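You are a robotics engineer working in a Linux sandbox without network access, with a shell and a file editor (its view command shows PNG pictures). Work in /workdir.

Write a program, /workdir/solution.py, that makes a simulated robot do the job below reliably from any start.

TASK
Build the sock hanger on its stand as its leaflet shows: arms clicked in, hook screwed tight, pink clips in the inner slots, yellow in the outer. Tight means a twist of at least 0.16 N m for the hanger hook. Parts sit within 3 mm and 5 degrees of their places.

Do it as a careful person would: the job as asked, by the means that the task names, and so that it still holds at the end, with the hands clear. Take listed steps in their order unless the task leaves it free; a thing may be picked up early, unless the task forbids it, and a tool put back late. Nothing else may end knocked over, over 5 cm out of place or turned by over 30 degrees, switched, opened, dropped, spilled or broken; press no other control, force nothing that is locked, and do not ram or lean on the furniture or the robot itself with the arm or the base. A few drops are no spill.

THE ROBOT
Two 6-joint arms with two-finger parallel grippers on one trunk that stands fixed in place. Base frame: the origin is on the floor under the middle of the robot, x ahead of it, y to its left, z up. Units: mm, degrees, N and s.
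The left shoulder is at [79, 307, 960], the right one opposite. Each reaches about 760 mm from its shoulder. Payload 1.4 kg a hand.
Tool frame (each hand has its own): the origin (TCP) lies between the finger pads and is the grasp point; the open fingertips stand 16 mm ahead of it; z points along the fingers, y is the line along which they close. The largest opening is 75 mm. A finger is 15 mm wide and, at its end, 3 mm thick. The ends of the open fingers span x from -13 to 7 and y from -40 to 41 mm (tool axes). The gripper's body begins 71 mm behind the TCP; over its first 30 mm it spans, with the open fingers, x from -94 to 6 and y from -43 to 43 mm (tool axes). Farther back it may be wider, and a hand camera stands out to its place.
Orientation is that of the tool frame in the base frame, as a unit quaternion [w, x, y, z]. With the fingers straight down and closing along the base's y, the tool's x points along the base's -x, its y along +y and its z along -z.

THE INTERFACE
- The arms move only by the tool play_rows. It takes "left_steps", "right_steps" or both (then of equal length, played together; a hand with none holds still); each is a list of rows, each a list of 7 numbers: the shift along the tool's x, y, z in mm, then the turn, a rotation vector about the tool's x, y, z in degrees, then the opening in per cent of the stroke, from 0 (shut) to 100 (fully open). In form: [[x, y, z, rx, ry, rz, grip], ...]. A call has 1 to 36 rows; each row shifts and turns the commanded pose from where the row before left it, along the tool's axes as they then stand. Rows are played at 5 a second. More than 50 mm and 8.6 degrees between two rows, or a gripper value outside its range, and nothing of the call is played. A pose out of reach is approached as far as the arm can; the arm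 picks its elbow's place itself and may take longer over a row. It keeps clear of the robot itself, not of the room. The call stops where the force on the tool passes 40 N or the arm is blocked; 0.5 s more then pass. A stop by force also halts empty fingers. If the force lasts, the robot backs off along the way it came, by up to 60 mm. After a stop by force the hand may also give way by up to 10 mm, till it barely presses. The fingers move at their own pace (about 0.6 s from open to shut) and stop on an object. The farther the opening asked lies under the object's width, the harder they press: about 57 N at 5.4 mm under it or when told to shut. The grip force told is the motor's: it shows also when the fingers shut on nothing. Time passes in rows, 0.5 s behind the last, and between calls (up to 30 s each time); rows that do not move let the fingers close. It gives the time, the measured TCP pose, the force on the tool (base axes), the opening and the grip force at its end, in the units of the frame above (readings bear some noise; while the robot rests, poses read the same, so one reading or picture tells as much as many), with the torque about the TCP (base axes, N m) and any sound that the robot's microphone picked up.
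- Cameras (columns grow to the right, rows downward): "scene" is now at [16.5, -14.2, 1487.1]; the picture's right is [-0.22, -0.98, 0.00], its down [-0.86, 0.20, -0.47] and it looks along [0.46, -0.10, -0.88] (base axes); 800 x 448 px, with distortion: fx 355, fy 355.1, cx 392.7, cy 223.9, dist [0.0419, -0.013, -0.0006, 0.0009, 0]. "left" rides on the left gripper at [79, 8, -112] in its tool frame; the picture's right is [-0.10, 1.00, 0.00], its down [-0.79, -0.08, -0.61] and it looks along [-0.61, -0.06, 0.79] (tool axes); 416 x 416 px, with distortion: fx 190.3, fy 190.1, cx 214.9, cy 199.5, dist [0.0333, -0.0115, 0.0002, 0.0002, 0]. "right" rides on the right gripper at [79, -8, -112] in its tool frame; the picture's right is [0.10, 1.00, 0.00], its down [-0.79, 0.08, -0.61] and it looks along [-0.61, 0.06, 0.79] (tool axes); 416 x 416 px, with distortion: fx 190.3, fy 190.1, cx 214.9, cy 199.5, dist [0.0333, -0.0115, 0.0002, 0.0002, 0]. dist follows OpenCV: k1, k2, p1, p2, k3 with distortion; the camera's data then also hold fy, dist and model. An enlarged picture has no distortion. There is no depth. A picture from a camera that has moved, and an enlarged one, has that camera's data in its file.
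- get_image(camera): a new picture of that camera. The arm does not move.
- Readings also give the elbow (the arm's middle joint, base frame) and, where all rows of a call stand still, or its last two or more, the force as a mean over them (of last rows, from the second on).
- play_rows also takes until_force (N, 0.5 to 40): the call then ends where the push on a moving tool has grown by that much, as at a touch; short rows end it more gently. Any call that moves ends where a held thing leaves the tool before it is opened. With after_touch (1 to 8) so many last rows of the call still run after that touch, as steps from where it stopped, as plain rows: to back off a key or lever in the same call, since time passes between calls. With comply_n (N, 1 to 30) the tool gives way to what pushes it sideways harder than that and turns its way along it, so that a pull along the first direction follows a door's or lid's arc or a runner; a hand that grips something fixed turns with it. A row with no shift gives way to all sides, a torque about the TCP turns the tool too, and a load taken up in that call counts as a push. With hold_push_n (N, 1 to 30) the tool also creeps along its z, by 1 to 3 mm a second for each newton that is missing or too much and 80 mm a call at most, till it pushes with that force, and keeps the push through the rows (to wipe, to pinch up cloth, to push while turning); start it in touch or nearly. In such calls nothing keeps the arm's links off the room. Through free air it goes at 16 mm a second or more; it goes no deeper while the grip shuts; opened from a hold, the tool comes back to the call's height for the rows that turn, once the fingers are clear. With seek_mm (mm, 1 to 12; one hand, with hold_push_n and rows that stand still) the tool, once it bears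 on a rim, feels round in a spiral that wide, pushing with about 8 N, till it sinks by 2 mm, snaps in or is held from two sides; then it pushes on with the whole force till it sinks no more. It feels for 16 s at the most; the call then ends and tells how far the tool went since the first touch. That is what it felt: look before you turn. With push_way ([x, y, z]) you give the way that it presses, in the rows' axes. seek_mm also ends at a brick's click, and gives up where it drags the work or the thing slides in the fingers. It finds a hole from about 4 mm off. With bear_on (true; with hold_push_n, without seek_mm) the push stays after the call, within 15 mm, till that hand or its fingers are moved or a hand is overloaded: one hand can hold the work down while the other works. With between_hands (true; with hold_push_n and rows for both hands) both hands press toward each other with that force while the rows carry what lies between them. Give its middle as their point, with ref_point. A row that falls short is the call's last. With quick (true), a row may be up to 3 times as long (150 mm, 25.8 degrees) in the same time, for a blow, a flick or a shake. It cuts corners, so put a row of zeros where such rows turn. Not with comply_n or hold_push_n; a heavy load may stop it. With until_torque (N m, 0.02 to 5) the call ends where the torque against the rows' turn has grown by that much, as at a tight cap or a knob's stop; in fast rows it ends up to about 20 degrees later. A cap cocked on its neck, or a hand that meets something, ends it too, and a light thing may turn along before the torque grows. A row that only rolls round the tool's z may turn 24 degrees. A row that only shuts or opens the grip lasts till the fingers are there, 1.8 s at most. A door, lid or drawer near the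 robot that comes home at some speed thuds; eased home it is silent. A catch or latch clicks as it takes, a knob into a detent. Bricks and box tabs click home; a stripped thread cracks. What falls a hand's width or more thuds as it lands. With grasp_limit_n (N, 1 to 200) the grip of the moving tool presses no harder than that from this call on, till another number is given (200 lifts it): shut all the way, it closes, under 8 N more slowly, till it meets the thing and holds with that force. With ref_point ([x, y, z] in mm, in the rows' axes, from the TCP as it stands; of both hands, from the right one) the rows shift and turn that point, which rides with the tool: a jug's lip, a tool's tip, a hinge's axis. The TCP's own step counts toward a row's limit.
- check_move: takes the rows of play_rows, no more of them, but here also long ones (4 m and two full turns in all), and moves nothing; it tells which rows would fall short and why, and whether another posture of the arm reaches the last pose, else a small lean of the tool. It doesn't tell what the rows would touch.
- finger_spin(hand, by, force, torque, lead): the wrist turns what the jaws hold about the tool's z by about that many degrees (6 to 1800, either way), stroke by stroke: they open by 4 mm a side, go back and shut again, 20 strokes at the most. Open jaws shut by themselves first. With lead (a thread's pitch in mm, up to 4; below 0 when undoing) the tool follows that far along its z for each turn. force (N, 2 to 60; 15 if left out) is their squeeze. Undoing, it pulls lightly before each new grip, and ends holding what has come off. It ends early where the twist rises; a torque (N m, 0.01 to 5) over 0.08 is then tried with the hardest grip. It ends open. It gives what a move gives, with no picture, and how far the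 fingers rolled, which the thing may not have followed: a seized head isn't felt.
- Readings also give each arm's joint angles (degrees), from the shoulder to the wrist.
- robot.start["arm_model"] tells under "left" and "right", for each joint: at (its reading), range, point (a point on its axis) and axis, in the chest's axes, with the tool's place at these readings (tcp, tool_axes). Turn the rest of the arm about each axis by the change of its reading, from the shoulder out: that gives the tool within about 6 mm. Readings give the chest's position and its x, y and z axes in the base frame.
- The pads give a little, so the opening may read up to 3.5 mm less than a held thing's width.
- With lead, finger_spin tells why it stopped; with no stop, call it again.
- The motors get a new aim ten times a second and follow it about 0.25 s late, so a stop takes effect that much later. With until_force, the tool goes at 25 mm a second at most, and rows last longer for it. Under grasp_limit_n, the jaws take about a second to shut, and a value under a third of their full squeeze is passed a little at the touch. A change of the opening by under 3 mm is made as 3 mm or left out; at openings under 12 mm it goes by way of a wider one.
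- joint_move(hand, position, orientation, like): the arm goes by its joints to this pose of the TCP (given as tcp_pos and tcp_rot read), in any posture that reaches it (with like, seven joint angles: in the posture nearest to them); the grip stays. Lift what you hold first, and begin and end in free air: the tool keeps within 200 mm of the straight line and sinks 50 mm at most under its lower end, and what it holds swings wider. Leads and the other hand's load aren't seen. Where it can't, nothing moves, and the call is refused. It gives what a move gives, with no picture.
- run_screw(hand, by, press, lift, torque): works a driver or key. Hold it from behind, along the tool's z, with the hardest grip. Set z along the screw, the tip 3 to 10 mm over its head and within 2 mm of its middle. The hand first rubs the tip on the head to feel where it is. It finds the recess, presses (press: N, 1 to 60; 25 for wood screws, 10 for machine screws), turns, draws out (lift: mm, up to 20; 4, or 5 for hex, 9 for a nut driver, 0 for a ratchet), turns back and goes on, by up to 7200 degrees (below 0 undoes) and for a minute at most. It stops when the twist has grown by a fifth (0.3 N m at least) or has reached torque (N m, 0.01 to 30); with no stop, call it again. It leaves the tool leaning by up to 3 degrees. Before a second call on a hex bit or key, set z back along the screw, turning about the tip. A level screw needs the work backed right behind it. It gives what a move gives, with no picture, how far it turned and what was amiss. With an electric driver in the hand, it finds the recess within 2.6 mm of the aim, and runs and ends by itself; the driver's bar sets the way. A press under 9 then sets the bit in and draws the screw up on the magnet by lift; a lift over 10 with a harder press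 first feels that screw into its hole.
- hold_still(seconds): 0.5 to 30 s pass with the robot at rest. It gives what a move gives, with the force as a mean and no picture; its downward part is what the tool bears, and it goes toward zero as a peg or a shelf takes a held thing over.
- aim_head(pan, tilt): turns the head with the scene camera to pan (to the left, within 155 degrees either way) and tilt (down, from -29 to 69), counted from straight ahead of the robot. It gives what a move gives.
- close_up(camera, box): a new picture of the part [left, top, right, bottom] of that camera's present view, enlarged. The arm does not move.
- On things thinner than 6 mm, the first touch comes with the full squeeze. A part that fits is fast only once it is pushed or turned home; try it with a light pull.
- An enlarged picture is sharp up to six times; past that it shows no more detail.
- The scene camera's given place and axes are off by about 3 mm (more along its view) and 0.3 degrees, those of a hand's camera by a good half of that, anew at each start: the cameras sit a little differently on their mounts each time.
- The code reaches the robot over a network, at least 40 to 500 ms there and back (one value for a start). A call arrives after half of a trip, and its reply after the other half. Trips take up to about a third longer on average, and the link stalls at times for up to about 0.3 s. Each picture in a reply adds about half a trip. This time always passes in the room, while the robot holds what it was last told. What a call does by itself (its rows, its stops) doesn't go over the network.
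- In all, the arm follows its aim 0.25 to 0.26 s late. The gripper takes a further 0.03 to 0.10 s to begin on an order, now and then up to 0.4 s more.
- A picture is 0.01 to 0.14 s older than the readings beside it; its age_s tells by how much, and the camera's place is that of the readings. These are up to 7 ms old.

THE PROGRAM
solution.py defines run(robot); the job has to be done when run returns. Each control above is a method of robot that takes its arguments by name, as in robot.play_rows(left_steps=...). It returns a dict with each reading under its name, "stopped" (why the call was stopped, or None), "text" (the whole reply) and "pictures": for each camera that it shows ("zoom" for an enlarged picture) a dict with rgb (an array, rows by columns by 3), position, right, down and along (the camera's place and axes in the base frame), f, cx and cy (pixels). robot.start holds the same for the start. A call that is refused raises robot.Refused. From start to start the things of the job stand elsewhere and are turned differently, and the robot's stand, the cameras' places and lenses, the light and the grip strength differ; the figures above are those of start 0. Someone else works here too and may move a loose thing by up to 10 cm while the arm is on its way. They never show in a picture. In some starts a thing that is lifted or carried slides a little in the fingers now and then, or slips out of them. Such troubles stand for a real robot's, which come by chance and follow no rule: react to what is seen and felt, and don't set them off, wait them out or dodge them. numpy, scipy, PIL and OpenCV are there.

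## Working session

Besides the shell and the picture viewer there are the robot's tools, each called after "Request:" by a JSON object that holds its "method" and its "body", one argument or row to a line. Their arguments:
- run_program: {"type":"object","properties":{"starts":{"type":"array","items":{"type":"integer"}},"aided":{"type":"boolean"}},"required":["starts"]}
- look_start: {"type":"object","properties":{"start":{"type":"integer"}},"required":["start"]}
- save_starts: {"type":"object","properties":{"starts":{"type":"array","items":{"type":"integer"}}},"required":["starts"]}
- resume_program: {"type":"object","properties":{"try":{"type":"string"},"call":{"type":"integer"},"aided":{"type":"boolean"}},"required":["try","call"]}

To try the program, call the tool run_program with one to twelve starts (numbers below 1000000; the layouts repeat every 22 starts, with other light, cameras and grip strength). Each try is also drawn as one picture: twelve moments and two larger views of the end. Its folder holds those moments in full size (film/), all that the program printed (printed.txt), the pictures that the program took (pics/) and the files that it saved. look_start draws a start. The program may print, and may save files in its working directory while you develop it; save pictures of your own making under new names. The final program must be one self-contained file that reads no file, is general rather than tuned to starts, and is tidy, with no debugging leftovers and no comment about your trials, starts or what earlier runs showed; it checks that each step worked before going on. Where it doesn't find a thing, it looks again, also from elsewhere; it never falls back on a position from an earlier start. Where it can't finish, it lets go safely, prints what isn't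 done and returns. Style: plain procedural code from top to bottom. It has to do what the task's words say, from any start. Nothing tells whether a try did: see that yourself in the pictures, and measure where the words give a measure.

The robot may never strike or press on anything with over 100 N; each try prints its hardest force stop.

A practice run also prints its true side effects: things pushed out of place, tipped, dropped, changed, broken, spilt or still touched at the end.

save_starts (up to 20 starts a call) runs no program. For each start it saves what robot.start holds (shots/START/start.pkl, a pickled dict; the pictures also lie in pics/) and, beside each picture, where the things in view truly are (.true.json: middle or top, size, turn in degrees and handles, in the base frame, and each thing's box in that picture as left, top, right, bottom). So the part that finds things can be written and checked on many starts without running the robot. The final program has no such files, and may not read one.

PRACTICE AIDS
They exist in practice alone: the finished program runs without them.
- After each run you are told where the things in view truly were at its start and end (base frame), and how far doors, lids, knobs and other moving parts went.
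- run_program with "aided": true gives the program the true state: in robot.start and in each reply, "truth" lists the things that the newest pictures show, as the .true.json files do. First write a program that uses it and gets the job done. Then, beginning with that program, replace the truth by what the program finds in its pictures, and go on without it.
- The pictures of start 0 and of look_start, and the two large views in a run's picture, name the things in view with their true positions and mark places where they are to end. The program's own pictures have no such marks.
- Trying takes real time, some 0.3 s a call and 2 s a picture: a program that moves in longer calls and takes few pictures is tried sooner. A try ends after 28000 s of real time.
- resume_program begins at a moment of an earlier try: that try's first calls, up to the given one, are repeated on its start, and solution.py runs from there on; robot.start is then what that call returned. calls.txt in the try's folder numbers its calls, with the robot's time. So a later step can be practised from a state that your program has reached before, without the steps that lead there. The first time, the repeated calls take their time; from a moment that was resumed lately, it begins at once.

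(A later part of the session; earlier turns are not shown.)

```bash
cd /workdir && cat src/80_build.py
```

```text
# ---------------------------------------------------------------- putting parts in their places

def aim(frame):
    """The tool's pose that brings the held part to a frame. A clip may lean a little to gain reach."""
    hand, tool, pivot = now["holding"]["hand"], frame @ inv(now["holding"]["held"]), apply(frame, (0, 0, -8))
    leans = (0, 2, -2, 4, -4, 6, -6) if now["holding"]["kind"] in SLOT_RADIUS else (0,)
    tool = within_reach(hand, [pose(pivot, tool[:3, 1] * angle) @ pose(-pivot) @ tool for angle in leans])
    if reserve(hand, tool) < -4 or not room(hand, raised(tool, 3)[None], max(20, opening(hand)), reliefs()[[0, 0, 0, 0]])[0]:
        raise Trouble("the part sits so in the fingers that the hand cannot bring it to its place")
    return tool


def downward(hand):
    return [float(v) for v in -where(hand)[2, :3]]


def see_hub(hand, cover=(), turns=(0,)):
    """Where the hand's camera sees the hub; its twist on the stand is noted."""
    for turns, reach, enough in ((turns, 5, 0.66), ((0, -4, 4, -8, 8, -13), 10, 0.55)):
        guesses = [hanger() @ spin(turn) for turn in turns]
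        fit = sight(hand, built_shape(), guesses, reach, (3, 3, 2, 0.7, 0.7, 4), cover, HUB[0][::9, :3])
        if fit["share"] > enough:
            now["twist"] = between(now["hub"], fit["frame"])[5]
            return fit["frame"]
    raise Trouble("the hand's camera does not make out the hub")


def hook_solids():
    return placed(HOOK, frame_of(now["built"]["hook", 0]))[1] if ("hook", 0) in now["built"] else ()


def set_down(hand, frame, slant, width):
    """Sets the held part down on the table."""
    def tool():
        kind, held = now["holding"]["kind"], now["holding"]["held"]
        pivot = frame @ inv(held) @ pose((0, 0, 12))
        return over_table(grounded(kind, pivot @ pose(turn=(0, -slant, 0)) @ inv(pivot) @ frame) @ inv(held), width, TABLE)

    travel(hand, raised(tool(), 30))
    in_hand()
    move(hand, raised(tool(), 8), pace=10)
    move(hand, raised(tool(), -0.5), pace=3)
    unload(hand)
    release(hand, width)


def press(hand, *pushes):
    """Presses down with one force after the other, and tells whether a click was heard."""
    clicks = now["clicks"]
    for push in pushes:
        play(hand, [np.zeros(6)] * 8, hold_push_n=push, push_way=downward(hand))
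        if now["clicks"] > clicks:
            return True
    return False


def standing_arms():
    return [thing for thing in now["built"].values() if thing["kind"] == "arm"]


def loose_arm():
    """While more arms stand than have clicked: the one to press next, starting where the last one went in or a pop was heard."""
    def trust(arm):
        return 45 * now["pressed"].count(arm["name"]) + abs(bearing(apply(inv(frame_of(arm)), now["suspect"])))

    if len(standing_arms()) > now["clicks"] and len(now["pressed"]) < PRESSES:
        return min(standing_arms(), key=trust)


def press_with_fingertips(arm):
    """Presses on the root of an arm that may stand loose in its pocket, if a hand has room there."""
    now["pressed"].append(arm["name"])
    ways = list(itertools.product((25, 29, 33), range(0, 360, 15), range(10, 65, 10)))
    pokes = np.array([arm["local"] @ tool_pose((x, 0, 9), heading, tilt) @ pose((-5.5, 0, -16)) for x, heading, tilt in ways])
    poorer = [(x - 25) / 2 + np.sin(np.radians(heading)) ** 2 + (tilt / 40) ** 2 for x, heading, tilt in ways]
    try:
        hand, i = easiest(raised(hanger() @ pokes, 2), 0, reliefs(), poorer)
    except Trouble:
        return
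    print("poke", arm["name"], hand, ways[i], now["clicks"])  #dbg
    approach(hand, raised(hanger() @ pokes[i], 20), 0)
    tool = see_hub(hand, hook_solids()) @ pokes[i]
    settle(hand, raised(tool, 9))
    press(hand, 10, 26, 30)
    unload(hand)
    move(hand, raised(tool, 30), pace=12)


def press_loose_arms():
    while loose_arm():
        press_with_fingertips(loose_arm())


def into_pocket(hand, stop):
    """Lines an arm's peg up with its pocket, lowers it in and presses it home.

    The camera judges the peg's distance least well, so further tries aim a little outward or inward."""
    travel(hand, raised(aim(stop["frame"]), 30))
    for outward in (0, 2, -1.5, 3.5, 0.5, -2.5, 2, 5):
        in_hand()
        for height in (14.5, 12):
            seat = see_hub(hand, held_solids()) @ stop["local"]
            tool = aim(seat @ pose((outward, 0, 0)))
            settle(hand, raised(tool, height), 0.5)
        move(hand, raised(tool, 7), raised(tool, 0), pace=2.5)
        show(hand, "down", tool)  #dbg
        heard = press(hand, 10)
        peg = apply(inv(seat) @ where(hand) @ now["holding"]["held"], (24, 0, 0))
        print("peg", outward, peg)  #dbg
        if heard or peg[2] < 3.3:
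            break
        unload(hand)
        move(hand, raised(tool, 14), raised(tool, 28), pace=6)
    else:
        raise Trouble("an arm does not enter its pocket")
    if not heard:
        press(hand, 26, 30)
    unload(hand)
    release(hand, 20)
    now["built"][stop["name"]], now["suspect"] = on_hanger(*stop["name"]), points_of(stop).mean(0)
    press_loose_arms()


def see_slot(hand, stop, cover):
    """Where the hand's camera sees the hanger, judged by the arm that holds a slot."""
    k, radius = stop["name"][1], SLOT_RADIUS[stop["kind"]]
    frame = hanger() @ spin(60 * k)
    cover = cover + around(hand, frame @ pose((100, 0, 9)), now["built"]["arm", k], stop)
    for turns in ((0,), (0, -3, 3, -6, 6)):
        guesses = [frame @ spin(turn) for turn in turns]
        fit = sight(hand, ARM, guesses, 6, (3, 3, 2, 1, 1, 1.5), cover, column(oblong(45, 136, -12, 9), 0, 9))
        if fit["share"] > 0.6:
            now["twist"] += np.degrees(apply(inv(frame) @ fit["frame"], (radius, 0, 9))[1] / radius) * 0.8
            return fit["frame"] @ spin(-60 * k)
    raise Trouble("the hand's camera does not make out an arm's slot")


def out_by(hand, hub, stop):
    """How far a held clip is from the end of its slot."""
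    return (where(hand) @ now["holding"]["held"] - hub @ on_hanger(*stop["name"])["local"])[:3, 3] @ slot_way(stop)


def out_of_slot(hand, stop):
    """Draws a held clip on until it is clear of its arm, which may follow it as far as the hanger has play, and lifts it."""
    clear, now["twist"] = way_out(stop, None) @ slot_way(stop) + 4, 0
    try:
        for _ in range(5):
            short = clear - out_by(hand, see_slot(hand, stop, held_solids()), stop)
            print("out", round(short, 1), round(now["twist"], 1))  #dbg
            if short < 1:
                break
            move(hand, pose(slot_way(stop) * (short + 1.5)) @ where(hand), pace=4)
    except Trouble:
        move(hand, pose(slot_way(stop) * 15) @ where(hand), pace=4)
    move(hand, raised(where(hand), 75), pace=12)


def slide_clip(hand, *poses, pace=3):
    if not move(hand, *poses, pace=pace):
        raise Trouble("a clip did not get into its slot: %s" % now["reply"]["stopped"])


def off_seat(tool, stop, out, swing, outward=0, up=6):
    """Takes the tool's pose for a seated clip so far out of the slot, so far outward along the arm and so high.

    Outside the slot, the clip may swing about its stem, for the sake of the hand's reach and room."""
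    tool = swung(tool, (tool @ now["holding"]["held"])[:3, 3], swing * ramp(out, 1, 14))
    return pose(slot_way(stop) * out + np.cross(UP, slot_way(stop)) * outward + UP * up) @ tool


def at_slot(hub, stop, out, outward=0, up=6):
    return off_seat(aim(hub @ stop["local"]), stop, out, stop["swing"], outward, up)


def way_in(hand, stop):
    """How far beside its slot a clip is best lowered, and with what swing."""
    seated, least = aim(frame_of(stop)), way_out(stop, None) @ slot_way(stop)
    ways = np.array(list(itertools.product((least, least + 3.5, least + 7), range(-16, 17, 2))))
    tools = np.array([off_seat(seated, stop, *way) for way in ways])
    cost = np.minimum(effort(hand, tools, 20, reliefs(), 74), 100 - reserve(hand, tools))
    print("   way in", ways[(cost - ways[:, 0] / 2 + 3 * abs(ways[:, 1])).argmin()] - (least, 0), cost[(cost - ways[:, 0] / 2 + 3 * abs(ways[:, 1])).argmin()].round(1))  #dbg
    return ways[(cost - ways[:, 0] / 2 + 3 * abs(ways[:, 1])).argmin()]


def stem_in(hand, stop, outward):
    """Slides a clip's stem into its slot from the side and lets its head down. Tells whether the stem found the slot.

    The hanger turns away from the push until its play on the stand is used up."""
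    in_hand()
    for out in (19, 14):
        hub = see_slot(hand, stop, held_solids())
        settle(hand, at_slot(hub, stop, out, outward), 0.6)
    slide_clip(hand, at_slot(hub, stop, 7, outward), at_slot(hub, stop, 1, outward))
    hub = hub @ spin(max(0, PLAY - now["twist"]))
    now["twist"] = max(PLAY, now["twist"])
    for _ in range(3):
        inside = at_slot(hub, stop, -1.5, outward)
        slide_clip(hand, inside)
        hub = see_slot(hand, stop, held_solids())
        short = out_by(hand, hub, stop)
        print("short", round(short, 1), round(now["twist"], 1))  #dbg
        if not (3.5 if now["twist"] > PLAY + 1 else 1) < short < 8:
            break
    slide_clip(hand, raised(inside, -5.8) if short < 3.5 else at_slot(hub, stop, 21, outward))
    now["twist"] = min(PLAY, now["twist"])
    return short < 3.5


def check_seat(hand, stop):
    """Looks how a clip hangs; if the next arm is in the way, from higher up. One that hangs amiss is noted to be hung anew."""
    cover = placed(CLIP, frame_of(stop))[1]
    try:
        hub = see_slot(hand, stop, cover)
    except Trouble:
        move(hand, backed(where(hand), 30), pace=12)
        hub = see_slot(hand, stop, cover)
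    seat = hub @ stop["local"]
    fit = spun(sight(hand, CLIP, perches(seat, stop), 8, (3, 3, 0.3, 3, 3, 2), around(hand, seat, stop)))
    miss, out = between(seat, fit["frame"]), (fit["frame"] - seat)[:3, 3] @ slot_way(stop)
    print("seat", miss, round(out, 1), round(fit["share"], 2), fit["count"], round(now["twist"], 1))  #dbg
    if fit["share"] < 0.5:
        raise Trouble("a clip is not seen in its slot")
    if fit["share"] < 0.6 or out > 2.5 or size(miss[:2]) > 5 or size(miss[3:5]) > 7 or abs(miss[5]) > 4:
        stop.update(local=inv(hub) @ fit["frame"], bound=stop.get("bound", stop["name"]))


def into_slot(hand, stop):
    """Hangs a clip in its slot and checks its seat. Further tries aim a little outward or inward."""
    clear, stop["swing"] = way_in(hand, stop)
    high = max((80, 70, 60, 50), key=lambda up: min(4, reserve(hand, at_slot(hanger(), stop, clear, up=up))))
    travel(hand, at_slot(hanger(), stop, clear, up=high))
    in_hand()
    hub = see_slot(hand, stop, held_solids())
    settle(hand, at_slot(hub, stop, clear, up=high), 1.2)
    beside = at_slot(hub, stop, clear)
    try:
        slide_clip(hand, beside, pace=12)
        if not any(stem_in(hand, stop, outward) for outward in (0, 4.5, -4.5)):
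            raise Trouble("a clip's stem does not find its slot")
    except Trouble:
        if now["holding"]:
            move(hand, raised(where(hand), max(0, (beside - where(hand))[2, 3])), beside, pace=5)
        raise
    release(hand, 26, 25)
    now["things"].append(stop)
    check_seat(hand, stop)
    if "bound" not in stop:
        now["built"][stop["name"]] = now["things"].pop()


def heading_of(tool):
    return wrap(bearing(tool[:3, 1]) - 90)


def onto_stud(hand, stop):
    """Sets the hook on the stud and starts its thread under a light push."""
    travel(hand, raised(aim(stop["frame"]), 22))
    in_hand()
    for height in (10, 6):
        hub = see_hub(hand, held_solids())
        tool = aim(hub @ stop["local"])
        settle(hand, raised(tool, height), 0.5)
    move(hand, raised(tool, -1), pace=2)
    swings = np.array([swung(tool, hub[:3, 3], angle) for angle in range(10, 130, 10)])
    blocked = np.append(np.isinf(effort(hand, swings, 64, reliefs())), True)
    wind(hand, 10 * blocked.argmax(), hold_push_n=4, push_way=downward(hand))
    unload(hand)
    yaw = bearing((inv(hanger()) @ where(hand) @ now["holding"]["held"])[:3, 0])
    now["built"][stop["name"]], now["tight"] = on_hanger("hook", 0, yaw), 0
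    release(hand, 66, 20)


def collar_grip(height, heading, tilt):
    return tool_pose(now["hub"][:3, 3] + UP * (height + 10), heading, tilt) @ pose((0, 0, -12))


def screwing_grip():
    """The hand, the tilt and the range of headings that give the longest strokes at the stud."""
    headings, maps, best = np.arange(-150, 151, 5), reliefs(now["built"]["hook", 0]), (0,)
    for hand, tilt in itertools.product(HANDS, range(30, 55, 5)):
        free = effort(hand, np.array([collar_grip(10, heading, tilt) for heading in headings]), 66, maps, 8) < 1.8
        for span in np.split(np.arange(len(free)), np.flatnonzero(np.diff(free)) + 1):
            if free[span[0]]:
                best = max(best, (min(5 * len(span), 150) - tilt / 2, hand, tilt, headings[span[0]], headings[span[-1]]))
    if best[0] < 60:
        raise Trouble("no hand has room to turn the hook")
    return best[1:]


def see_hook(hand, turned):
    """How the hook stands on the stud after it was turned so far: its bearing and its height over the hub."""
    hook = now["built"]["hook", 0]
    yaw, height = bearing(frame_of(hook)[:3, 0]) - turned, hook["local"][2, 3] - turned * 1.25 / 360
    hub = see_hub(hand, placed(HOOK, spin(yaw, now["hub"][:3, 3] + UP * height))[1], (0, -4, 4))
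    guess = hub @ spin(yaw - bearing(hub[:3, 0]), UP * height)
    fit = sight(hand, HOOK, [guess @ spin(turn) for turn in (0, -12, 12, 168, 180, 192)], 2, (0.3, 0.3, 2, 0.3, 0.3, 8))
    if fit["share"] < 0.43:
        raise Trouble("the hook is not seen on the stud")
    yaw, height = bearing(fit["frame"][:3, 0]), height + np.clip(between(guess, fit["frame"])[2], -1.5, 1.5) * 0.6
    hook["local"] = spin(yaw - bearing(hanger()[:3, 0]), UP * height)
    return yaw, height


def screw_tight():
    """Turns the hook stroke by stroke. The hub gives on its stand like a spring, so its twist shows the torque."""
    hand, tilt, last, first = screwing_grip()
    print("screwing", hand, tilt, last, first)  #dbg
    heading = (first + last) / 2
    approach(hand, raised(collar_grip(now["built"]["hook", 0]["local"][2, 3], heading, tilt), 25), 66)
    (yaw, height), twists = see_hook(hand, 0), []
    for _ in range(60):
        start = min(range(first, last, -5), key=lambda a: max(45, abs(wrap(yaw - a, 180))))
        back = np.linspace(heading, start, int(abs(start - heading) / 6) + 2)
        if not move(hand, *[collar_grip(height, a, tilt) for a in back]):
            now["shunned"].append((hand, where(hand)))
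            raise Trouble("the hand met something at the hook")
        set_width(hand, 0)
        if not grips_part(hand, KIT["hook"]["thick"]):
            raise Trouble("the fingers do not get the hook's collar")
        heading = heading_of(where(hand))
        for _ in range(40):
            if heading < last + 4 or now["tight"] > 1:
                break
            step = 150 if height > 11.4 else 30 if height > 10.6 else 12 if now["twist"] > -7.5 else 6
            wind(hand, min(heading - last, step), until_torque=0.3)
            turned = wrap(heading - heading_of(where(hand)))
            heading, (yaw, height) = heading - turned, see_hook(hand, turned)
            twists.append(now["twist"])
            now["tight"] += now["twist"] < max(-11, min(-9.5, np.median(twists) - 3.8)) and height < 10.8
            print("stroke", round(heading), round(yaw), round(height, 2), round(now["twist"], 1), now["reply"][hand + "_ft_torque"][2], now["reply"]["stopped"])  #dbg
        if now["tight"] > 1:
            wind(hand, now["twist"] - 1)
            release(hand, 66, 25)
            now["twist"] = 0
            return see_hook(hand, 0)
        set_width(hand, 66, 3)
    raise Trouble("the hook does not get tight")


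def straighten():
    """Nudges the hanger, by one of its arms, back to the middle of its play on the stand."""
    now["nudges"] += 1
    straddles = np.array([spin(60 * k) @ pinch((100, 0, 8.3), 180, tilt) for k in range(6) for tilt in range(15, 45, 5)])
    hand, i = easiest(hanger() @ straddles, 32, reliefs())
    approach(hand, raised(hanger() @ straddles[i], 25), 32)
    for _ in range(4):
        hub = see_hub(hand, hook_solids(), (0, -2, 2))
        print("straighten", now["twist"])  #dbg
        move(hand, hub @ straddles[i], pace=8)
        if abs(now["twist"]) < 0.8:
            break
        move(hand, hub @ spin(-now["twist"] - PLAY * np.sign(now["twist"])) @ straddles[i], pace=4)
        now["twist"] = 0
    release(hand, 32, 30)


# ---------------------------------------------------------------- making room for the hanger

SWEEP = np.array([rot((0, 0, 60 * k + turn)) @ (radius, 0, 0)
                  for k in range(6) for turn in range(-17, 10, 2) for radius in (100, 120, 137)])
PUSHES = dict(block=(72, [((40 * s, y, 15), (-s, 0, 0)) for s in (1, -1) for y in range(-110, 111, 10)]
                     + [((x, 130 * s, 15), (0, -s, 0)) for s in (1, -1) for x in (-20, 0, 20)]),
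              leaflet=(115, [((x, height * np.tan(np.pi / 6), height), (0, 1, 0))
                             for x in range(-160, 161, 20) for height in (35, 70)]))


def clearance(name, frame):
    """How far the block or the leaflet keeps from where arms and hanging clips will be."""
    x, y, _ = apply(inv(frame) @ now["hub"], SWEEP).T
    return (np.maximum(x * np.sign(x.mean()) - 40, abs(y) - 130) if name == "block" else 15 - y).min()


def plan_push(name, home):
    """The push that clears the hanger and leaves the thing nearest to its home: hand, first pose and way."""
    frame, maps, pushes = now[name], reliefs(), []
    rim = prism(oblong(-41, 41, -131, 131), 0, 1, foot=False, sides=False)[::3, :3]
    radius, sides = PUSHES[name]
    for spot, way in sides:
        way, moved = frame[:3, :3] @ way, frame
        for distance in range(5, 100, 5):
            moved = pushed(moved, radius, np.array(spot[:2]), 5 * way)
            points, off, turn = apply(moved, rim), size(moved[:2, 3] - home[:2, 3]), abs(wrap(between(home, moved)[5], 180))
            fresh = (abs(apply(inv(frame), points)[:, :2]) - (45, 135)).max(1) > 0
            if turn > 25 or name == "block" and maps[0][cells(points[fresh])].max(initial=0) > TABLE:
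                break
            if clearance(name, moved) > clearance(name, frame) + 2:
                pushes.append((max(0, 6 - clearance(name, moved)) * 2 + off / 2 + turn / 3, spot, way, distance, moved))
    tips = np.array([tool_pose((0, 0, 0), heading, tilt) @ pose((0, 0, -13))
                     for heading in range(-150, 151, 15) for tilt in range(0, 65, 10)])
    best = (np.inf,)
    for cost, spot, way, distance, moved in sorted(pushes, key=lambda push: push[0]):
        if cost < best[0]:
            firsts = pose(apply(frame, spot) - 17 * way) @ tips
            for hand in HANDS:
                ends = pose(way * distance) @ firsts
                total = cost + 2 * effort(hand, firsts, 0, maps, 60)
                total[(reserve(hand, pose(12 * way) @ ends) < 5) | (room(hand, frame @ inv(moved) @ ends, 0, maps) < 2)] = np.inf
                best = min(best, (total.min(), hand, firsts[total.argmin()], way * (distance + 11)), key=lambda push: push[0])
    return best[1:]


def push_aside(name):
    """Pushes the block of clips or the leaflet aside, as little as will do, if it stands under the hanger."""
    home = now[name]
    for _ in range(5):
        print(name, round(clearance(name, now[name]), 1), between(home, now[name])[[0, 1, 5]])  #dbg
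        push = plan_push(name, home) if clearance(name, now[name]) < 1 else ()
        if not push:
            break
        hand, first, way = push
        approach(hand, raised(first, 25), 0)
        if move(hand, first, pace=10):
            move(hand, pose(way) @ first, pace=5, until_force=22)
        show(hand, "pushed", pose(way) @ first)  #dbg
        move(hand, pose(-10 * unit(way)) @ where(hand), pose(-10 * unit(way) + 60 * UP) @ where(hand), pace=20)
        survey()


# ---------------------------------------------------------------- the job

SETBACKS, SETBACKS_IN_A_ROW, MOVES, PRESSES = 15, 8, 70, 16


def bring(thing, hand, grip, stop, slant):
    """Takes a part to its place or to a stop on the way there. A grip that fails is shunned from then on."""
    now["moves"] += 1
    if now["moves"] > MOVES:
        raise Trouble("the parts do not reach their places")
    print(now["reply"]["clock"], thing["kind"], thing["site"], frame_of(thing)[:3, 3].round(), hand, "->", stop["site"], stop.get("name"), "via" * ("bound" in stop), round(stop.get("strain", 0) / 0.7) or "", round(heading_of(stop["frame"] @ grip)), round(180 - lean(stop["frame"] @ grip)), now.pop("log"))  #dbg
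    now["shunned"].append((hand, frame_of(thing) @ grip))
    if not pick(thing, hand, grip, gape(thing), KIT[thing["kind"]]["thick"]):
        return
    now["shunned"][-1] = (hand, stop["frame"] @ grip)
    if stop["site"] == "table":
        set_down(hand, stop["frame"], slant, gape(stop))
        now["things"].append(stop)
        stop["frame"] = find(hand, stop, stop["frame"], 15)
    else:
        dict(pocket=into_pocket, stud=onto_stud, slot=into_slot)[stop["site"]](hand, stop)
    now["shunned"].pop()


def rake(thing, hand, poses):
    """Sets the shut fingertips down behind a part and draws it over the table."""
    entry, over, first, last = poses
    print(now["reply"]["clock"], "rake", thing["kind"], thing["frame"][:3, 3].round(), hand, apply(inv(thing["frame"]) @ first, (0, 0, 16)).round(), round(heading_of(first)), first[2, 1:3], (last - first)[:3, 3])  #dbg
    now["shunned"].append((hand, first))
    approach(hand, entry, 0)
    try:
        if move(hand, over, pace=10):
            tip = apply(first, (0, 0, 16))
            off = pose(apply(find(hand, thing, thing["frame"], 12) @ inv(thing["frame"]), tip) - tip)
            if move(hand, off @ over, off @ first, pace=5):
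                move(hand, off @ last, pace=5, until_force=18)
            show(hand, "raked", off @ last)  #dbg
    finally:
        move(hand, raised(where(hand), (entry - where(hand))[2, 3]), entry, pace=10)


def fetch(thing, hand, grip, frame):
    """Takes a part with an odd grip and sets it down handier. The next time, another spot is preferred."""
    print(now["reply"]["clock"], "fetch", thing["kind"], thing["frame"][:3, 3].round(), round(lean(thing["frame"])), hand, "->", frame[:3, 3].round(), round(lean(frame)), apply(grip, (0, 0, 12)).round(), (thing["frame"] @ grip)[2, 1:3], (frame @ grip)[2, 1:3])  #dbg
    now["shunned"].append((hand, thing["frame"] @ grip))
    if pick(thing, hand, grip, ODD_WIDE, ODD_THICK):
        now["shunned"][-1] = (hand, frame @ squared(thing["kind"], grip))
        set_down(hand, frame, 0, ODD_CLEAR)
        now["things"].append(dict(thing, frame=frame))


def fetch_stranded():
    """Brings the parts that lie far off, shut in or the wrong way up to where they are handy."""
    while now["moves"] < MOVES:
        moves = [(fetch_move(thing), fetch, thing) for thing in stranded(8)]
        if not any(move_[0] < 45 for move_, _, _ in moves):
            moves += [(rake_move(thing), rake, thing) for thing in stranded(20)]
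        (cost, *how), step, thing = min(moves, key=lambda entry: entry[0][0], default=((np.inf,), None, None))
        if cost == np.inf:
            break
        print("cost", round(cost, 1))  #dbg
        now["moves"] += 1
        step(thing, *how)
        survey()


def left_to_do():
    missing = {kind: sum((kind, k) not in now["built"] for k in range(count)) for kind, count in COUNTS.items()}
    undone = ["%d %s part(s) not in place" % (count, kind) for kind, count in missing.items() if count]
    return undone + ["hook not tight"] * int(now["tight"] < 2)


def next_step():
    """Does the first of the leaflet's steps that is still open."""
    press_loose_arms()
    push_aside("leaflet")
    push_aside("block")
    fetch_stranded()
    for kind in COUNTS:
        if open_goals(kind) or kind == "hook" and now["tight"] < 2:
            while open_goals(kind):
                move_ = choose(kind)
                if not move_:
                    return bring(*clearing_move(kind))
                bring(*move_)
            return screw_tight() if kind == "hook" else None
    straighten()


def attempt(step):
    """Tells whether a step went through."""
    try:
        step()
    except Exception as trouble:
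        print("Setback:", trouble)
        trace(trouble)  #dbg
        return False
    return True


def build():
    """Goes from step to step. After each step or setback the hands are freed and the table is looked over anew."""
    setbacks = []
    while len(setbacks) < SETBACKS and setbacks.count(len(now["built"])) < SETBACKS_IN_A_ROW:
        seen = attempt(free_hands) and attempt(survey)
        if seen and not left_to_do() and not loose_arm() and (abs(now["twist"]) < 0.8 or now["nudges"] > 2):
            return
        if not (seen and attempt(next_step)):
            setbacks.append(len(now["built"]))


def finish():
    """Frees the hands and tells what is not done."""
    undone = [] if any(attempt(free_hands) for _ in range(3)) else ["hands not clear"]
    undone += left_to_do() + ["an arm not heard to click in"] * (len(standing_arms()) > now["clicks"])
    print("Not done: " + ", ".join(undone) if undone else "The sock hanger is built.")


def run(robot):
    start = robot.start
    now.update(robot=robot, reply=start, lens=start["pictures"], width={h: 75 for h in HANDS}, sights={h: [] for h in HANDS},
               errors={h: USUAL_ERRORS for h in HANDS}, slack={h: np.zeros(6) for h in HANDS},
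               mount={h: inv(read_pose(start, h)) @ camera_pose(start["pictures"][h]) for h in HANDS},
               twist=0.0, tight=0, clicks=0, moves=0, nudges=0, views=0, holding=None, suspect=None,
               built={}, things=[], shunned=[], missed=[], pressed=[])
    if any(attempt(get_ready) for _ in range(2)):
        build()
    finish()
```

```bash
cd /workdir && ls runs/062_start162 runs/062_start164; grep -n -i "block\|shov\|leaflet" runs/062_start162/printed.txt | head -40; echo ------; grep -n -i "block\|shov\|leaflet" runs/062_start164/printed.txt | head -40
```

```text
runs/062_start162:
at0087.pkl
at0105.pkl
at0125.pkl
at0149.pkl
at0172.pkl
at0215.pkl
at0239.pkl
at0268.pkl
at0293.pkl
at0321.pkl
at0361.pkl
at0380.pkl
at0606.pkl
at0638.pkl
at0673.pkl
at0706.pkl
at0737.pkl
at0769.pkl
at0815.pkl
at0850.pkl
at0882.pkl
at0911.pkl
at0943.pkl
at0971.pkl
calls.txt
film
film.png
fit001.jpg
fit002.jpg
fit003.jpg
fit004.jpg
fit005.jpg
fit006.jpg
fit007.jpg
fit008.jpg
fit009.jpg
fit010.jpg
fit011.jpg
fit012.jpg
fit013.jpg
fit014.jpg
fit015.jpg
fit016.jpg
fit017.jpg
fit018.jpg
fit019.jpg
fit020.jpg
fit021.jpg
fit022.jpg
fit023.jpg
fit024.jpg
fit025.jpg
fit026.jpg
fit027.jpg
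fit028.jpg
fit029.jpg
fit030.jpg
fit031.jpg
fit032.jpg
fit033.jpg
fit034.jpg
fit035.jpg
fit036.jpg
fit037.jpg
fit038.jpg
fit039.jpg
fit040.jpg
fit041.jpg
fit042.jpg
fit043.jpg
fit044.jpg
fit045.jpg
fit046.jpg
fit047.jpg
fit048.jpg
fit049.jpg
fit050.jpg
fit051.jpg
fit052.jpg
fit053.jpg
fit054.jpg
fit055.jpg
fit056.jpg
fit057.jpg
fit058.jpg
fit059.jpg
fit060.jpg
fit061.jpg
fit062.jpg
fit063.jpg
fit064.jpg
fit065.jpg
fit066.jpg
fit067.jpg
fit068.jpg
fit069.jpg
fit070.jpg
fit071.jpg
fit072.jpg
fit073.jpg
fit074.jpg
fit075.jpg
fit076.jpg
fit077.jpg
fit078.jpg
fit079.jpg
fit080.jpg
fit081.jpg
fit082.jpg
fit083.jpg
fit084.jpg
fit085.jpg
fit086.jpg
fit087.jpg
fit088.jpg
fit089.jpg
fit090.jpg
fit091.jpg
fit092.jpg
fit093.jpg
fit094.jpg
fit095.jpg
fit096.jpg
fit097.jpg
fit098.jpg
fit099.jpg
fit100.jpg
fit101.jpg
fit102.jpg
fit103.jpg
fit104.jpg
fit105.jpg
fit106.jpg
fit107.jpg
fit108.jpg
fit109.jpg
fit110.jpg
fit111.jpg
fit112.jpg
fit113.jpg
fit114.jpg
fit115.jpg
fit116.jpg
fit117.jpg
fit118.jpg
fit119.jpg
fit120.jpg
fit121.jpg
fit122.jpg
fit123.jpg
fit124.jpg
fit125.jpg
fit126.jpg
fit127.jpg
fit128.jpg
fit129.jpg
fit130.jpg
fit131.jpg
fit132.jpg
fit133.jpg
fit134.jpg
fit135.jpg
fit136.jpg
fit137.jpg
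fit138.jpg
fit139.jpg
fit140.jpg
fit141.jpg
fit142.jpg
fit143.jpg
fit144.jpg
fit145.jpg
fit146.jpg
fit147.jpg
fit148.jpg
fit149.jpg
fit150.jpg
fit151.jpg
fit152.jpg
fit153.jpg
fit154.jpg
fit155.jpg
fit156.jpg
fit157.jpg
fit158.jpg
fit159.jpg
fit160.jpg
fit161.jpg
fit162.jpg
fit163.jpg
fit164.jpg
fit165.jpg
fit166.jpg
fit167.jpg
fit168.jpg
fit169.jpg
fit170.jpg
fit171.jpg
fit172.jpg
fit173.jpg
fit174.jpg
fit175.jpg
fit176.jpg
fit177.jpg
fit178.jpg
fit179.jpg
fit180.jpg
fit181.jpg
fit182.jpg
fit183.jpg
fit184.jpg
fit185.jpg
fit186.jpg
fit187.jpg
fit188.jpg
fit189.jpg
fit190.jpg
fit191.jpg
fit192.jpg
fit193.jpg
fit194.jpg
fit195.jpg
fit196.jpg
fit197.jpg
fit198.jpg
fit199.jpg
fit200.jpg
fit201.jpg
fit202.jpg
fit203.jpg
fit204.jpg
fit205.jpg
fit206.jpg
fit207.jpg
fit208.jpg
fit209.jpg
fit210.jpg
fit211.jpg
fit212.jpg
fit213.jpg
fit214.jpg
fit215.jpg
fit216.jpg
fit217.jpg
fit218.jpg
fit219.jpg
fit220.jpg
fit221.jpg
fit222.jpg
fit223.jpg
fit224.jpg
fit225.jpg
fit226.jpg
fit227.jpg
fit228.jpg
fit229.jpg
fit230.jpg
fit231.jpg
fit232.jpg
fit233.jpg
fit234.jpg
fit235.jpg
fit236.jpg
fit237.jpg
fit238.jpg
fit239.jpg
fit240.jpg
fit241.jpg
fit242.jpg
fit243.jpg
fit244.jpg
fit245.jpg
fit246.jpg
fit247.jpg
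fit248.jpg
fit249.jpg
fit250.jpg
fit251.jpg
fit252.jpg
fit253.jpg
fit254.jpg
fit255.jpg
fit256.jpg
fit257.jpg
fit258.jpg
fit259.jpg
fit260.jpg
fit261.jpg
fit262.jpg
fit263.jpg
fit264.jpg
fit265.jpg
fit266.jpg
fit267.jpg
fit268.jpg
fit269.jpg
fit270.jpg
fit271.jpg
fit272.jpg
fit273.jpg
fit274.jpg
fit275.jpg
fit276.jpg
fit277.jpg
fit278.jpg
fit279.jpg
fit280.jpg
fit281.jpg
fit282.jpg
fit283.jpg
fit284.jpg
fit285.jpg
fit286.jpg
fit287.jpg
fit288.jpg
fit289.jpg
fit290.jpg
fit291.jpg
fit292.jpg
fit293.jpg
fit294.jpg
fit295.jpg
fit296.jpg
fit297.jpg
fit298.jpg
fit299.jpg
log.txt
pano0051.jpg
pano0069.jpg
pano0087.jpg
pano0149.jpg
pano0172.jpg
pano0361.jpg
pano0606.jpg
pano0815.jpg
pano1014.jpg
pano1036.jpg
pics
printed.txt
solution.py
sv0051.pkl
sv0069.pkl
sv0087.pkl
sv0149.pkl
sv0172.pkl
sv0361.pkl
sv0606.pkl
sv0815.pkl
sv1014.pkl
sv1036.pkl

runs/062_start164:
at0167.pkl
at0204.pkl
at0235.pkl
at0258.pkl
at0285.pkl
at0306.pkl
at0335.pkl
at0364.pkl
at0405.pkl
at0422.pkl
at0675.pkl
at0709.pkl
at0742.pkl
at0777.pkl
at0810.pkl
at0843.pkl
at0892.pkl
at0925.pkl
at0959.pkl
at0996.pkl
at1029.pkl
at1059.pkl
calls.txt
film
film.png
fit001.jpg
fit002.jpg
fit003.jpg
fit004.jpg
fit005.jpg
fit006.jpg
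fit007.jpg
fit008.jpg
fit009.jpg
fit010.jpg
fit011.jpg
fit012.jpg
fit013.jpg
fit014.jpg
fit015.jpg
fit016.jpg
fit017.jpg
fit018.jpg
fit019.jpg
fit020.jpg
fit021.jpg
fit022.jpg
fit023.jpg
fit024.jpg
fit025.jpg
fit026.jpg
fit027.jpg
fit028.jpg
fit029.jpg
fit030.jpg
fit031.jpg
fit032.jpg
fit033.jpg
fit034.jpg
fit035.jpg
fit036.jpg
fit037.jpg
fit038.jpg
fit039.jpg
fit040.jpg
fit041.jpg
fit042.jpg
fit043.jpg
fit044.jpg
fit045.jpg
fit046.jpg
fit047.jpg
fit048.jpg
fit049.jpg
fit050.jpg
fit051.jpg
fit052.jpg
fit053.jpg
fit054.jpg
fit055.jpg
fit056.jpg
fit057.jpg
fit058.jpg
fit059.jpg
fit060.jpg
fit061.jpg
fit062.jpg
fit063.jpg
fit064.jpg
fit065.jpg
fit066.jpg
fit067.jpg
fit068.jpg
fit069.jpg
fit070.jpg
fit071.jpg
fit072.jpg
fit073.jpg
fit074.jpg
fit075.jpg
fit076.jpg
fit077.jpg
fit078.jpg
fit079.jpg
fit080.jpg
fit081.jpg
fit082.jpg
fit083.jpg
fit084.jpg
fit085.jpg
fit086.jpg
fit087.jpg
fit088.jpg
fit089.jpg
fit090.jpg
fit091.jpg
fit092.jpg
fit093.jpg
fit094.jpg
fit095.jpg
fit096.jpg
fit097.jpg
fit098.jpg
fit099.jpg
fit100.jpg
fit101.jpg
fit102.jpg
fit103.jpg
fit104.jpg
fit105.jpg
fit106.jpg
fit107.jpg
fit108.jpg
fit109.jpg
fit110.jpg
fit111.jpg
fit112.jpg
fit113.jpg
fit114.jpg
fit115.jpg
fit116.jpg
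fit117.jpg
fit118.jpg
fit119.jpg
fit120.jpg
fit121.jpg
fit122.jpg
fit123.jpg
fit124.jpg
fit125.jpg
fit126.jpg
fit127.jpg
fit128.jpg
fit129.jpg
fit130.jpg
fit131.jpg
fit132.jpg
fit133.jpg
fit134.jpg
fit135.jpg
fit136.jpg
fit137.jpg
fit138.jpg
fit139.jpg
fit140.jpg
fit141.jpg
fit142.jpg
fit143.jpg
fit144.jpg
fit145.jpg
fit146.jpg
fit147.jpg
fit148.jpg
fit149.jpg
fit150.jpg
fit151.jpg
fit152.jpg
fit153.jpg
fit154.jpg
fit155.jpg
fit156.jpg
fit157.jpg
fit158.jpg
fit159.jpg
fit160.jpg
fit161.jpg
fit162.jpg
fit163.jpg
fit164.jpg
fit165.jpg
fit166.jpg
fit167.jpg
fit168.jpg
fit169.jpg
fit170.jpg
fit171.jpg
fit172.jpg
fit173.jpg
fit174.jpg
fit175.jpg
fit176.jpg
fit177.jpg
fit178.jpg
fit179.jpg
fit180.jpg
fit181.jpg
fit182.jpg
fit183.jpg
fit184.jpg
fit185.jpg
fit186.jpg
fit187.jpg
fit188.jpg
fit189.jpg
fit190.jpg
fit191.jpg
fit192.jpg
fit193.jpg
fit194.jpg
fit195.jpg
fit196.jpg
fit197.jpg
fit198.jpg
fit199.jpg
fit200.jpg
fit201.jpg
fit202.jpg
fit203.jpg
fit204.jpg
fit205.jpg
fit206.jpg
fit207.jpg
fit208.jpg
fit209.jpg
fit210.jpg
fit211.jpg
fit212.jpg
fit213.jpg
fit214.jpg
fit215.jpg
fit216.jpg
fit217.jpg
fit218.jpg
fit219.jpg
fit220.jpg
fit221.jpg
fit222.jpg
fit223.jpg
fit224.jpg
fit225.jpg
fit226.jpg
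fit227.jpg
fit228.jpg
fit229.jpg
fit230.jpg
fit231.jpg
fit232.jpg
fit233.jpg
fit234.jpg
fit235.jpg
fit236.jpg
fit237.jpg
fit238.jpg
fit239.jpg
fit240.jpg
fit241.jpg
fit242.jpg
fit243.jpg
fit244.jpg
fit245.jpg
fit246.jpg
fit247.jpg
fit248.jpg
fit249.jpg
fit250.jpg
fit251.jpg
fit252.jpg
fit253.jpg
fit254.jpg
fit255.jpg
fit256.jpg
fit257.jpg
fit258.jpg
fit259.jpg
fit260.jpg
fit261.jpg
fit262.jpg
fit263.jpg
fit264.jpg
fit265.jpg
fit266.jpg
fit267.jpg
fit268.jpg
fit269.jpg
fit270.jpg
fit271.jpg
fit272.jpg
fit273.jpg
fit274.jpg
fit275.jpg
fit276.jpg
fit277.jpg
fit278.jpg
fit279.jpg
fit280.jpg
fit281.jpg
fit282.jpg
fit283.jpg
fit284.jpg
fit285.jpg
fit286.jpg
fit287.jpg
fit288.jpg
fit289.jpg
fit290.jpg
fit291.jpg
fit292.jpg
fit293.jpg
fit294.jpg
fit295.jpg
fit296.jpg
fit297.jpg
fit298.jpg
fit299.jpg
fit300.jpg
fit301.jpg
fit302.jpg
fit303.jpg
fit304.jpg
fit305.jpg
fit306.jpg
fit307.jpg
fit308.jpg
fit309.jpg
fit310.jpg
fit311.jpg
fit312.jpg
fit313.jpg
fit314.jpg
fit315.jpg
fit316.jpg
fit317.jpg
fit318.jpg
fit319.jpg
fit320.jpg
fit321.jpg
fit322.jpg
fit323.jpg
fit324.jpg
log.txt
pano0051.jpg
pano0068.jpg
pano0083.jpg
pano0100.jpg
pano0135.jpg
pano0167.jpg
pano0405.jpg
pano0675.jpg
pano0892.jpg
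pano1104.jpg
pano1125.jpg
pics
printed.txt
solution.py
sv0051.pkl
sv0068.pkl
sv0083.pkl
sv0100.pkl
sv0135.pkl
sv0167.pkl
sv0405.pkl
sv0675.pkl
sv0892.pkl
sv1104.pkl
sv1125.pkl
------
```

View /workdir/runs/062_start164/film.png

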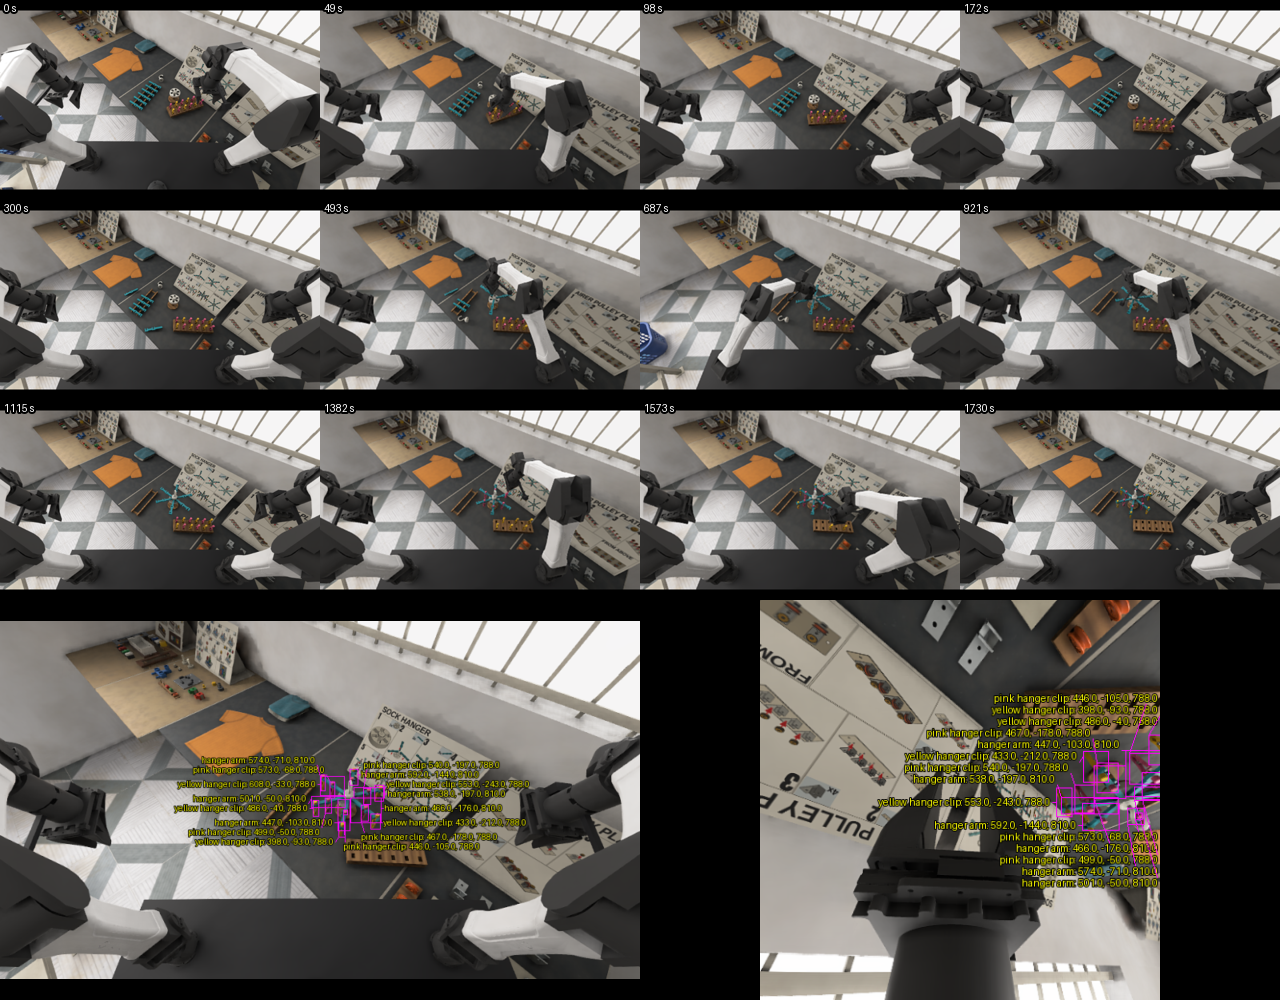

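```bash
cd /workdir && for d in runs/059_* runs/061_* runs/062_*; do s=${d##*start}; echo "$d L$((s%22)) | $(grep -a '^block ' $d/log.txt | awk '{$1=""; print}' | sed -n '1,5p' | tr '\n' ';' | tr -s ' ' | cut -c1-170)"; done
```

```text
runs/059_start132 L0 |  43.2 [0. 0. 0.]; 43.2 [0. 0. 0.]; 43.2 [0. 0. 0.]; 43.2 [0. 0. 0.]; 43.4 [0. 0. 0.];
runs/059_start133 L1 |  2.9 [0. 0. 0.]; 3.0 [0. 0. 0.]; 2.9 [0. 0. 0.]; 3.0 [0. 0. 0.]; 3.1 [0. 0. 0.];
runs/059_start134 L2 |  -2.1 [0. 0. 0.]; 6.1 [ -4.19 0.4 178.26]; 6.0 [0. 0. 0.]; 6.1 [0. 0. 0.]; 6.6 [0. 0. 0.];
runs/059_start135 L3 |  24.7 [0. 0. 0.]; 24.7 [0. 0. 0.]; 24.7 [0. 0. 0.]; 24.9 [0. 0. 0.]; 24.9 [0. 0. 0.];
runs/059_start136 L4 |  5.8 [0. 0. 0.]; 5.9 [0. 0. 0.]; 5.9 [0. 0. 0.]; 6.0 [0. 0. 0.]; 6.1 [0. 0. 0.];
runs/059_start137 L5 |  39.0 [0. 0. 0.]; 39.0 [0. 0. 0.]; 39.1 [0. 0. 0.]; 39.0 [0. 0. 0.]; 39.0 [0. 0. 0.];
runs/059_start138 L6 |  64.9 [0. 0. 0.]; 65.8 [0. 0. 0.]; 64.7 [0. 0. 0.]; 66.2 [0. 0. 0.]; 66.1 [0. 0. 0.];
runs/059_start139 L7 |  -6.6 [0. 0. 0.]; 1.1 [ -4.97 -0.21 178.36]; 1.2 [0. 0. 0.]; 1.1 [0. 0. 0.]; 0.9 [0. 0. 0.];
runs/059_start140 L8 |  -53.1 [0. 0. 0.]; -26.8 [ -28.83 -2.18 -168.88]; 5.6 [ -61.62 -13.19 -165.47]; 5.5 [0. 0. 0.]; 5.7 [0. 0. 0.];
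runs/059_start141 L9 |  -8.2 [0. 0. 0.]; 2.9 [-8.51 -0.51 -3.02]; 3.1 [0. 0. 0.]; 3.1 [0. 0. 0.]; 3.2 [0. 0. 0.];
runs/059_start142 L10 |  -73.1 [0. 0. 0.]; -36.3 [-42.06 7.28 165.23]; -14.5 [-86.47 27.62 154.13]; 7.8 [-99.56 31.23 -20.61]; 7.8 [0. 0. 0.];
runs/059_start143 L11 |  49.7 [0. 0. 0.]; 49.8 [0. 0. 0.]; 49.8 [0. 0. 0.]; 49.9 [0. 0. 0.]; 50.3 [0. 0. 0.];
runs/061_start144 L12 |  -41.3 [0. 0. 0.]; 3.4 [-36.27 6.3 -8.81]; 3.4 [0. 0. 0.]; 3.4 [0. 0. 0.]; 3.4 [0. 0. 0.];
runs/061_start145 L13 |  57.8 [0. 0. 0.]; 57.7 [0. 0. 0.]; 57.8 [0. 0. 0.]; 57.9 [0. 0. 0.]; 58.6 [0. 0. 0.];
runs/061_start146 L14 |  30.6 [0. 0. 0.]; 30.6 [0. 0. 0.]; 30.6 [0. 0. 0.]; 30.8 [0. 0. 0.]; 30.7 [0. 0. 0.];
runs/061_start147 L15 |  -10.2 [0. 0. 0.]; 1.6 [11.51 0.54 -1.3 ]; 1.3 [0. 0. 0.]; 1.3 [0. 0. 0.]; 1.0 [0. 0. 0.];
runs/061_start148 L16 |  -4.8 [0. 0. 0.]; 2.1 [ 5.08 0.05 -1.79]; 2.4 [0. 0. 0.]; 1.9 [0. 0. 0.]; 2.4 [0. 0. 0.];
runs/061_start149 L17 |  -41.0 [0. 0. 0.]; 5.1 [ 44.1 -4.2 172.77]; 5.1 [0. 0. 0.]; 5.1 [0. 0. 0.]; 5.4 [0. 0. 0.];
runs/061_start150 L18 |  -13.4 [0. 0. 0.]; 1.6 [11.63 -0.58 -4.96]; 1.6 [0. 0. 0.]; 1.8 [0. 0. 0.]; 1.5 [0. 0. 0.];
runs/061_start151 L19 |  39.6 [0. 0. 0.]; 39.6 [0. 0. 0.]; 39.7 [0. 0. 0.]; 39.6 [0. 0. 0.]; 39.9 [0. 0. 0.];
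runs/061_start152 L20 |  -47.7 [0. 0. 0.]; 2.1 [ 41.52 -4.42 169.91]; 2.7 [0. 0. 0.]; 2.7 [0. 0. 0.]; 2.7 [0. 0. 0.];
runs/061_start153 L21 |  34.8 [0. 0. 0.]; 34.8 [0. 0. 0.]; 34.5 [0. 0. 0.]; 35.0 [0. 0. 0.]; 34.9 [0. 0. 0.];
runs/061_start156 L2 |  -1.9 [0. 0. 0.]; 6.9 [-4.99 -1.64 -1.81]; 6.9 [0. 0. 0.]; 6.5 [0. 0. 0.]; 6.6 [0. 0. 0.];
runs/061_start159 L5 |  41.8 [0. 0. 0.]; 42.7 [0. 0. 0.]; 41.8 [0. 0. 0.]; 42.8 [0. 0. 0.]; 41.9 [0. 0. 0.];
runs/062_start154 L0 |  46.0 [0. 0. 0.]; 46.0 [0. 0. 0.]; 45.1 [0. 0. 0.]; 46.0 [0. 0. 0.]; 46.4 [0. 0. 0.];
runs/062_start155 L1 |  2.2 [0. 0. 0.]; 2.3 [0. 0. 0.]; 2.3 [0. 0. 0.]; 2.4 [0. 0. 0.]; 2.6 [0. 0. 0.];
runs/062_start156 L2 |  -1.9 [0. 0. 0.]; 7.8 [-5.15 -0.72 -2.07]; 7.8 [0. 0. 0.]; 7.7 [0. 0. 0.]; 7.8 [0. 0. 0.];
runs/062_start157 L3 |  24.4 [0. 0. 0.]; 24.6 [0. 0. 0.]; 24.6 [0. 0. 0.]; 24.5 [0. 0. 0.]; 24.7 [0. 0. 0.];
runs/062_start158 L4 |  5.6 [0. 0. 0.]; 5.6 [0. 0. 0.]; 5.7 [0. 0. 0.]; 5.8 [0. 0. 0.]; 5.7 [0. 0. 0.];
runs/062_start159 L5 |  41.9 [0. 0. 0.]; 41.8 [0. 0. 0.]; 42.7 [0. 0. 0.]; 41.8 [0. 0. 0.]; 41.9 [0. 0. 0.];
runs/062_start160 L6 |  65.5 [0. 0. 0.]; 65.5 [0. 0. 0.]; 65.5 [0. 0. 0.]; 65.4 [0. 0. 0.]; 65.9 [0. 0. 0.];
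runs/062_start161 L7 |  -7.2 [0. 0. 0.]; -0.4 [ 4.16 -0.03 -1.47]; 0.5 [ 4.73 -0.31 178.24]; 1.7 [ 5.19 -1.13 -2.16]; 2.2 [0. 0. 0.];
runs/062_start162 L8 |  -52.0 [0. 0. 0.]; -29.4 [ 24.84 2.07 -170.57]; 2.5 [60.13 13.76 17.85]; 3.2 [0. 0. 0.]; 2.5 [0. 0. 0.];
runs/062_start163 L9 |  -8.0 [0. 0. 0.]; 4.9 [-9.14 -0.52 -3.41]; 4.9 [0. 0. 0.]; 4.8 [0. 0. 0.]; 5.1 [0. 0. 0.];
runs/062_start164 L10 |  -74.7 [0. 0. 0.]; -35.4 [ 44.88 -8.12 163.85]; -6.4 [ 94. -31.41 -25.19]; 4.9 [109.86 4.08 157.08]; 4.9 [0. 0. 0.];
runs/062_start165 L11 |  49.2 [0. 0. 0.]; 49.1 [0. 0. 0.]; 49.2 [0. 0. 0.]; 49.1 [0. 0. 0.]; 49.1 [0. 0. 0.];
```

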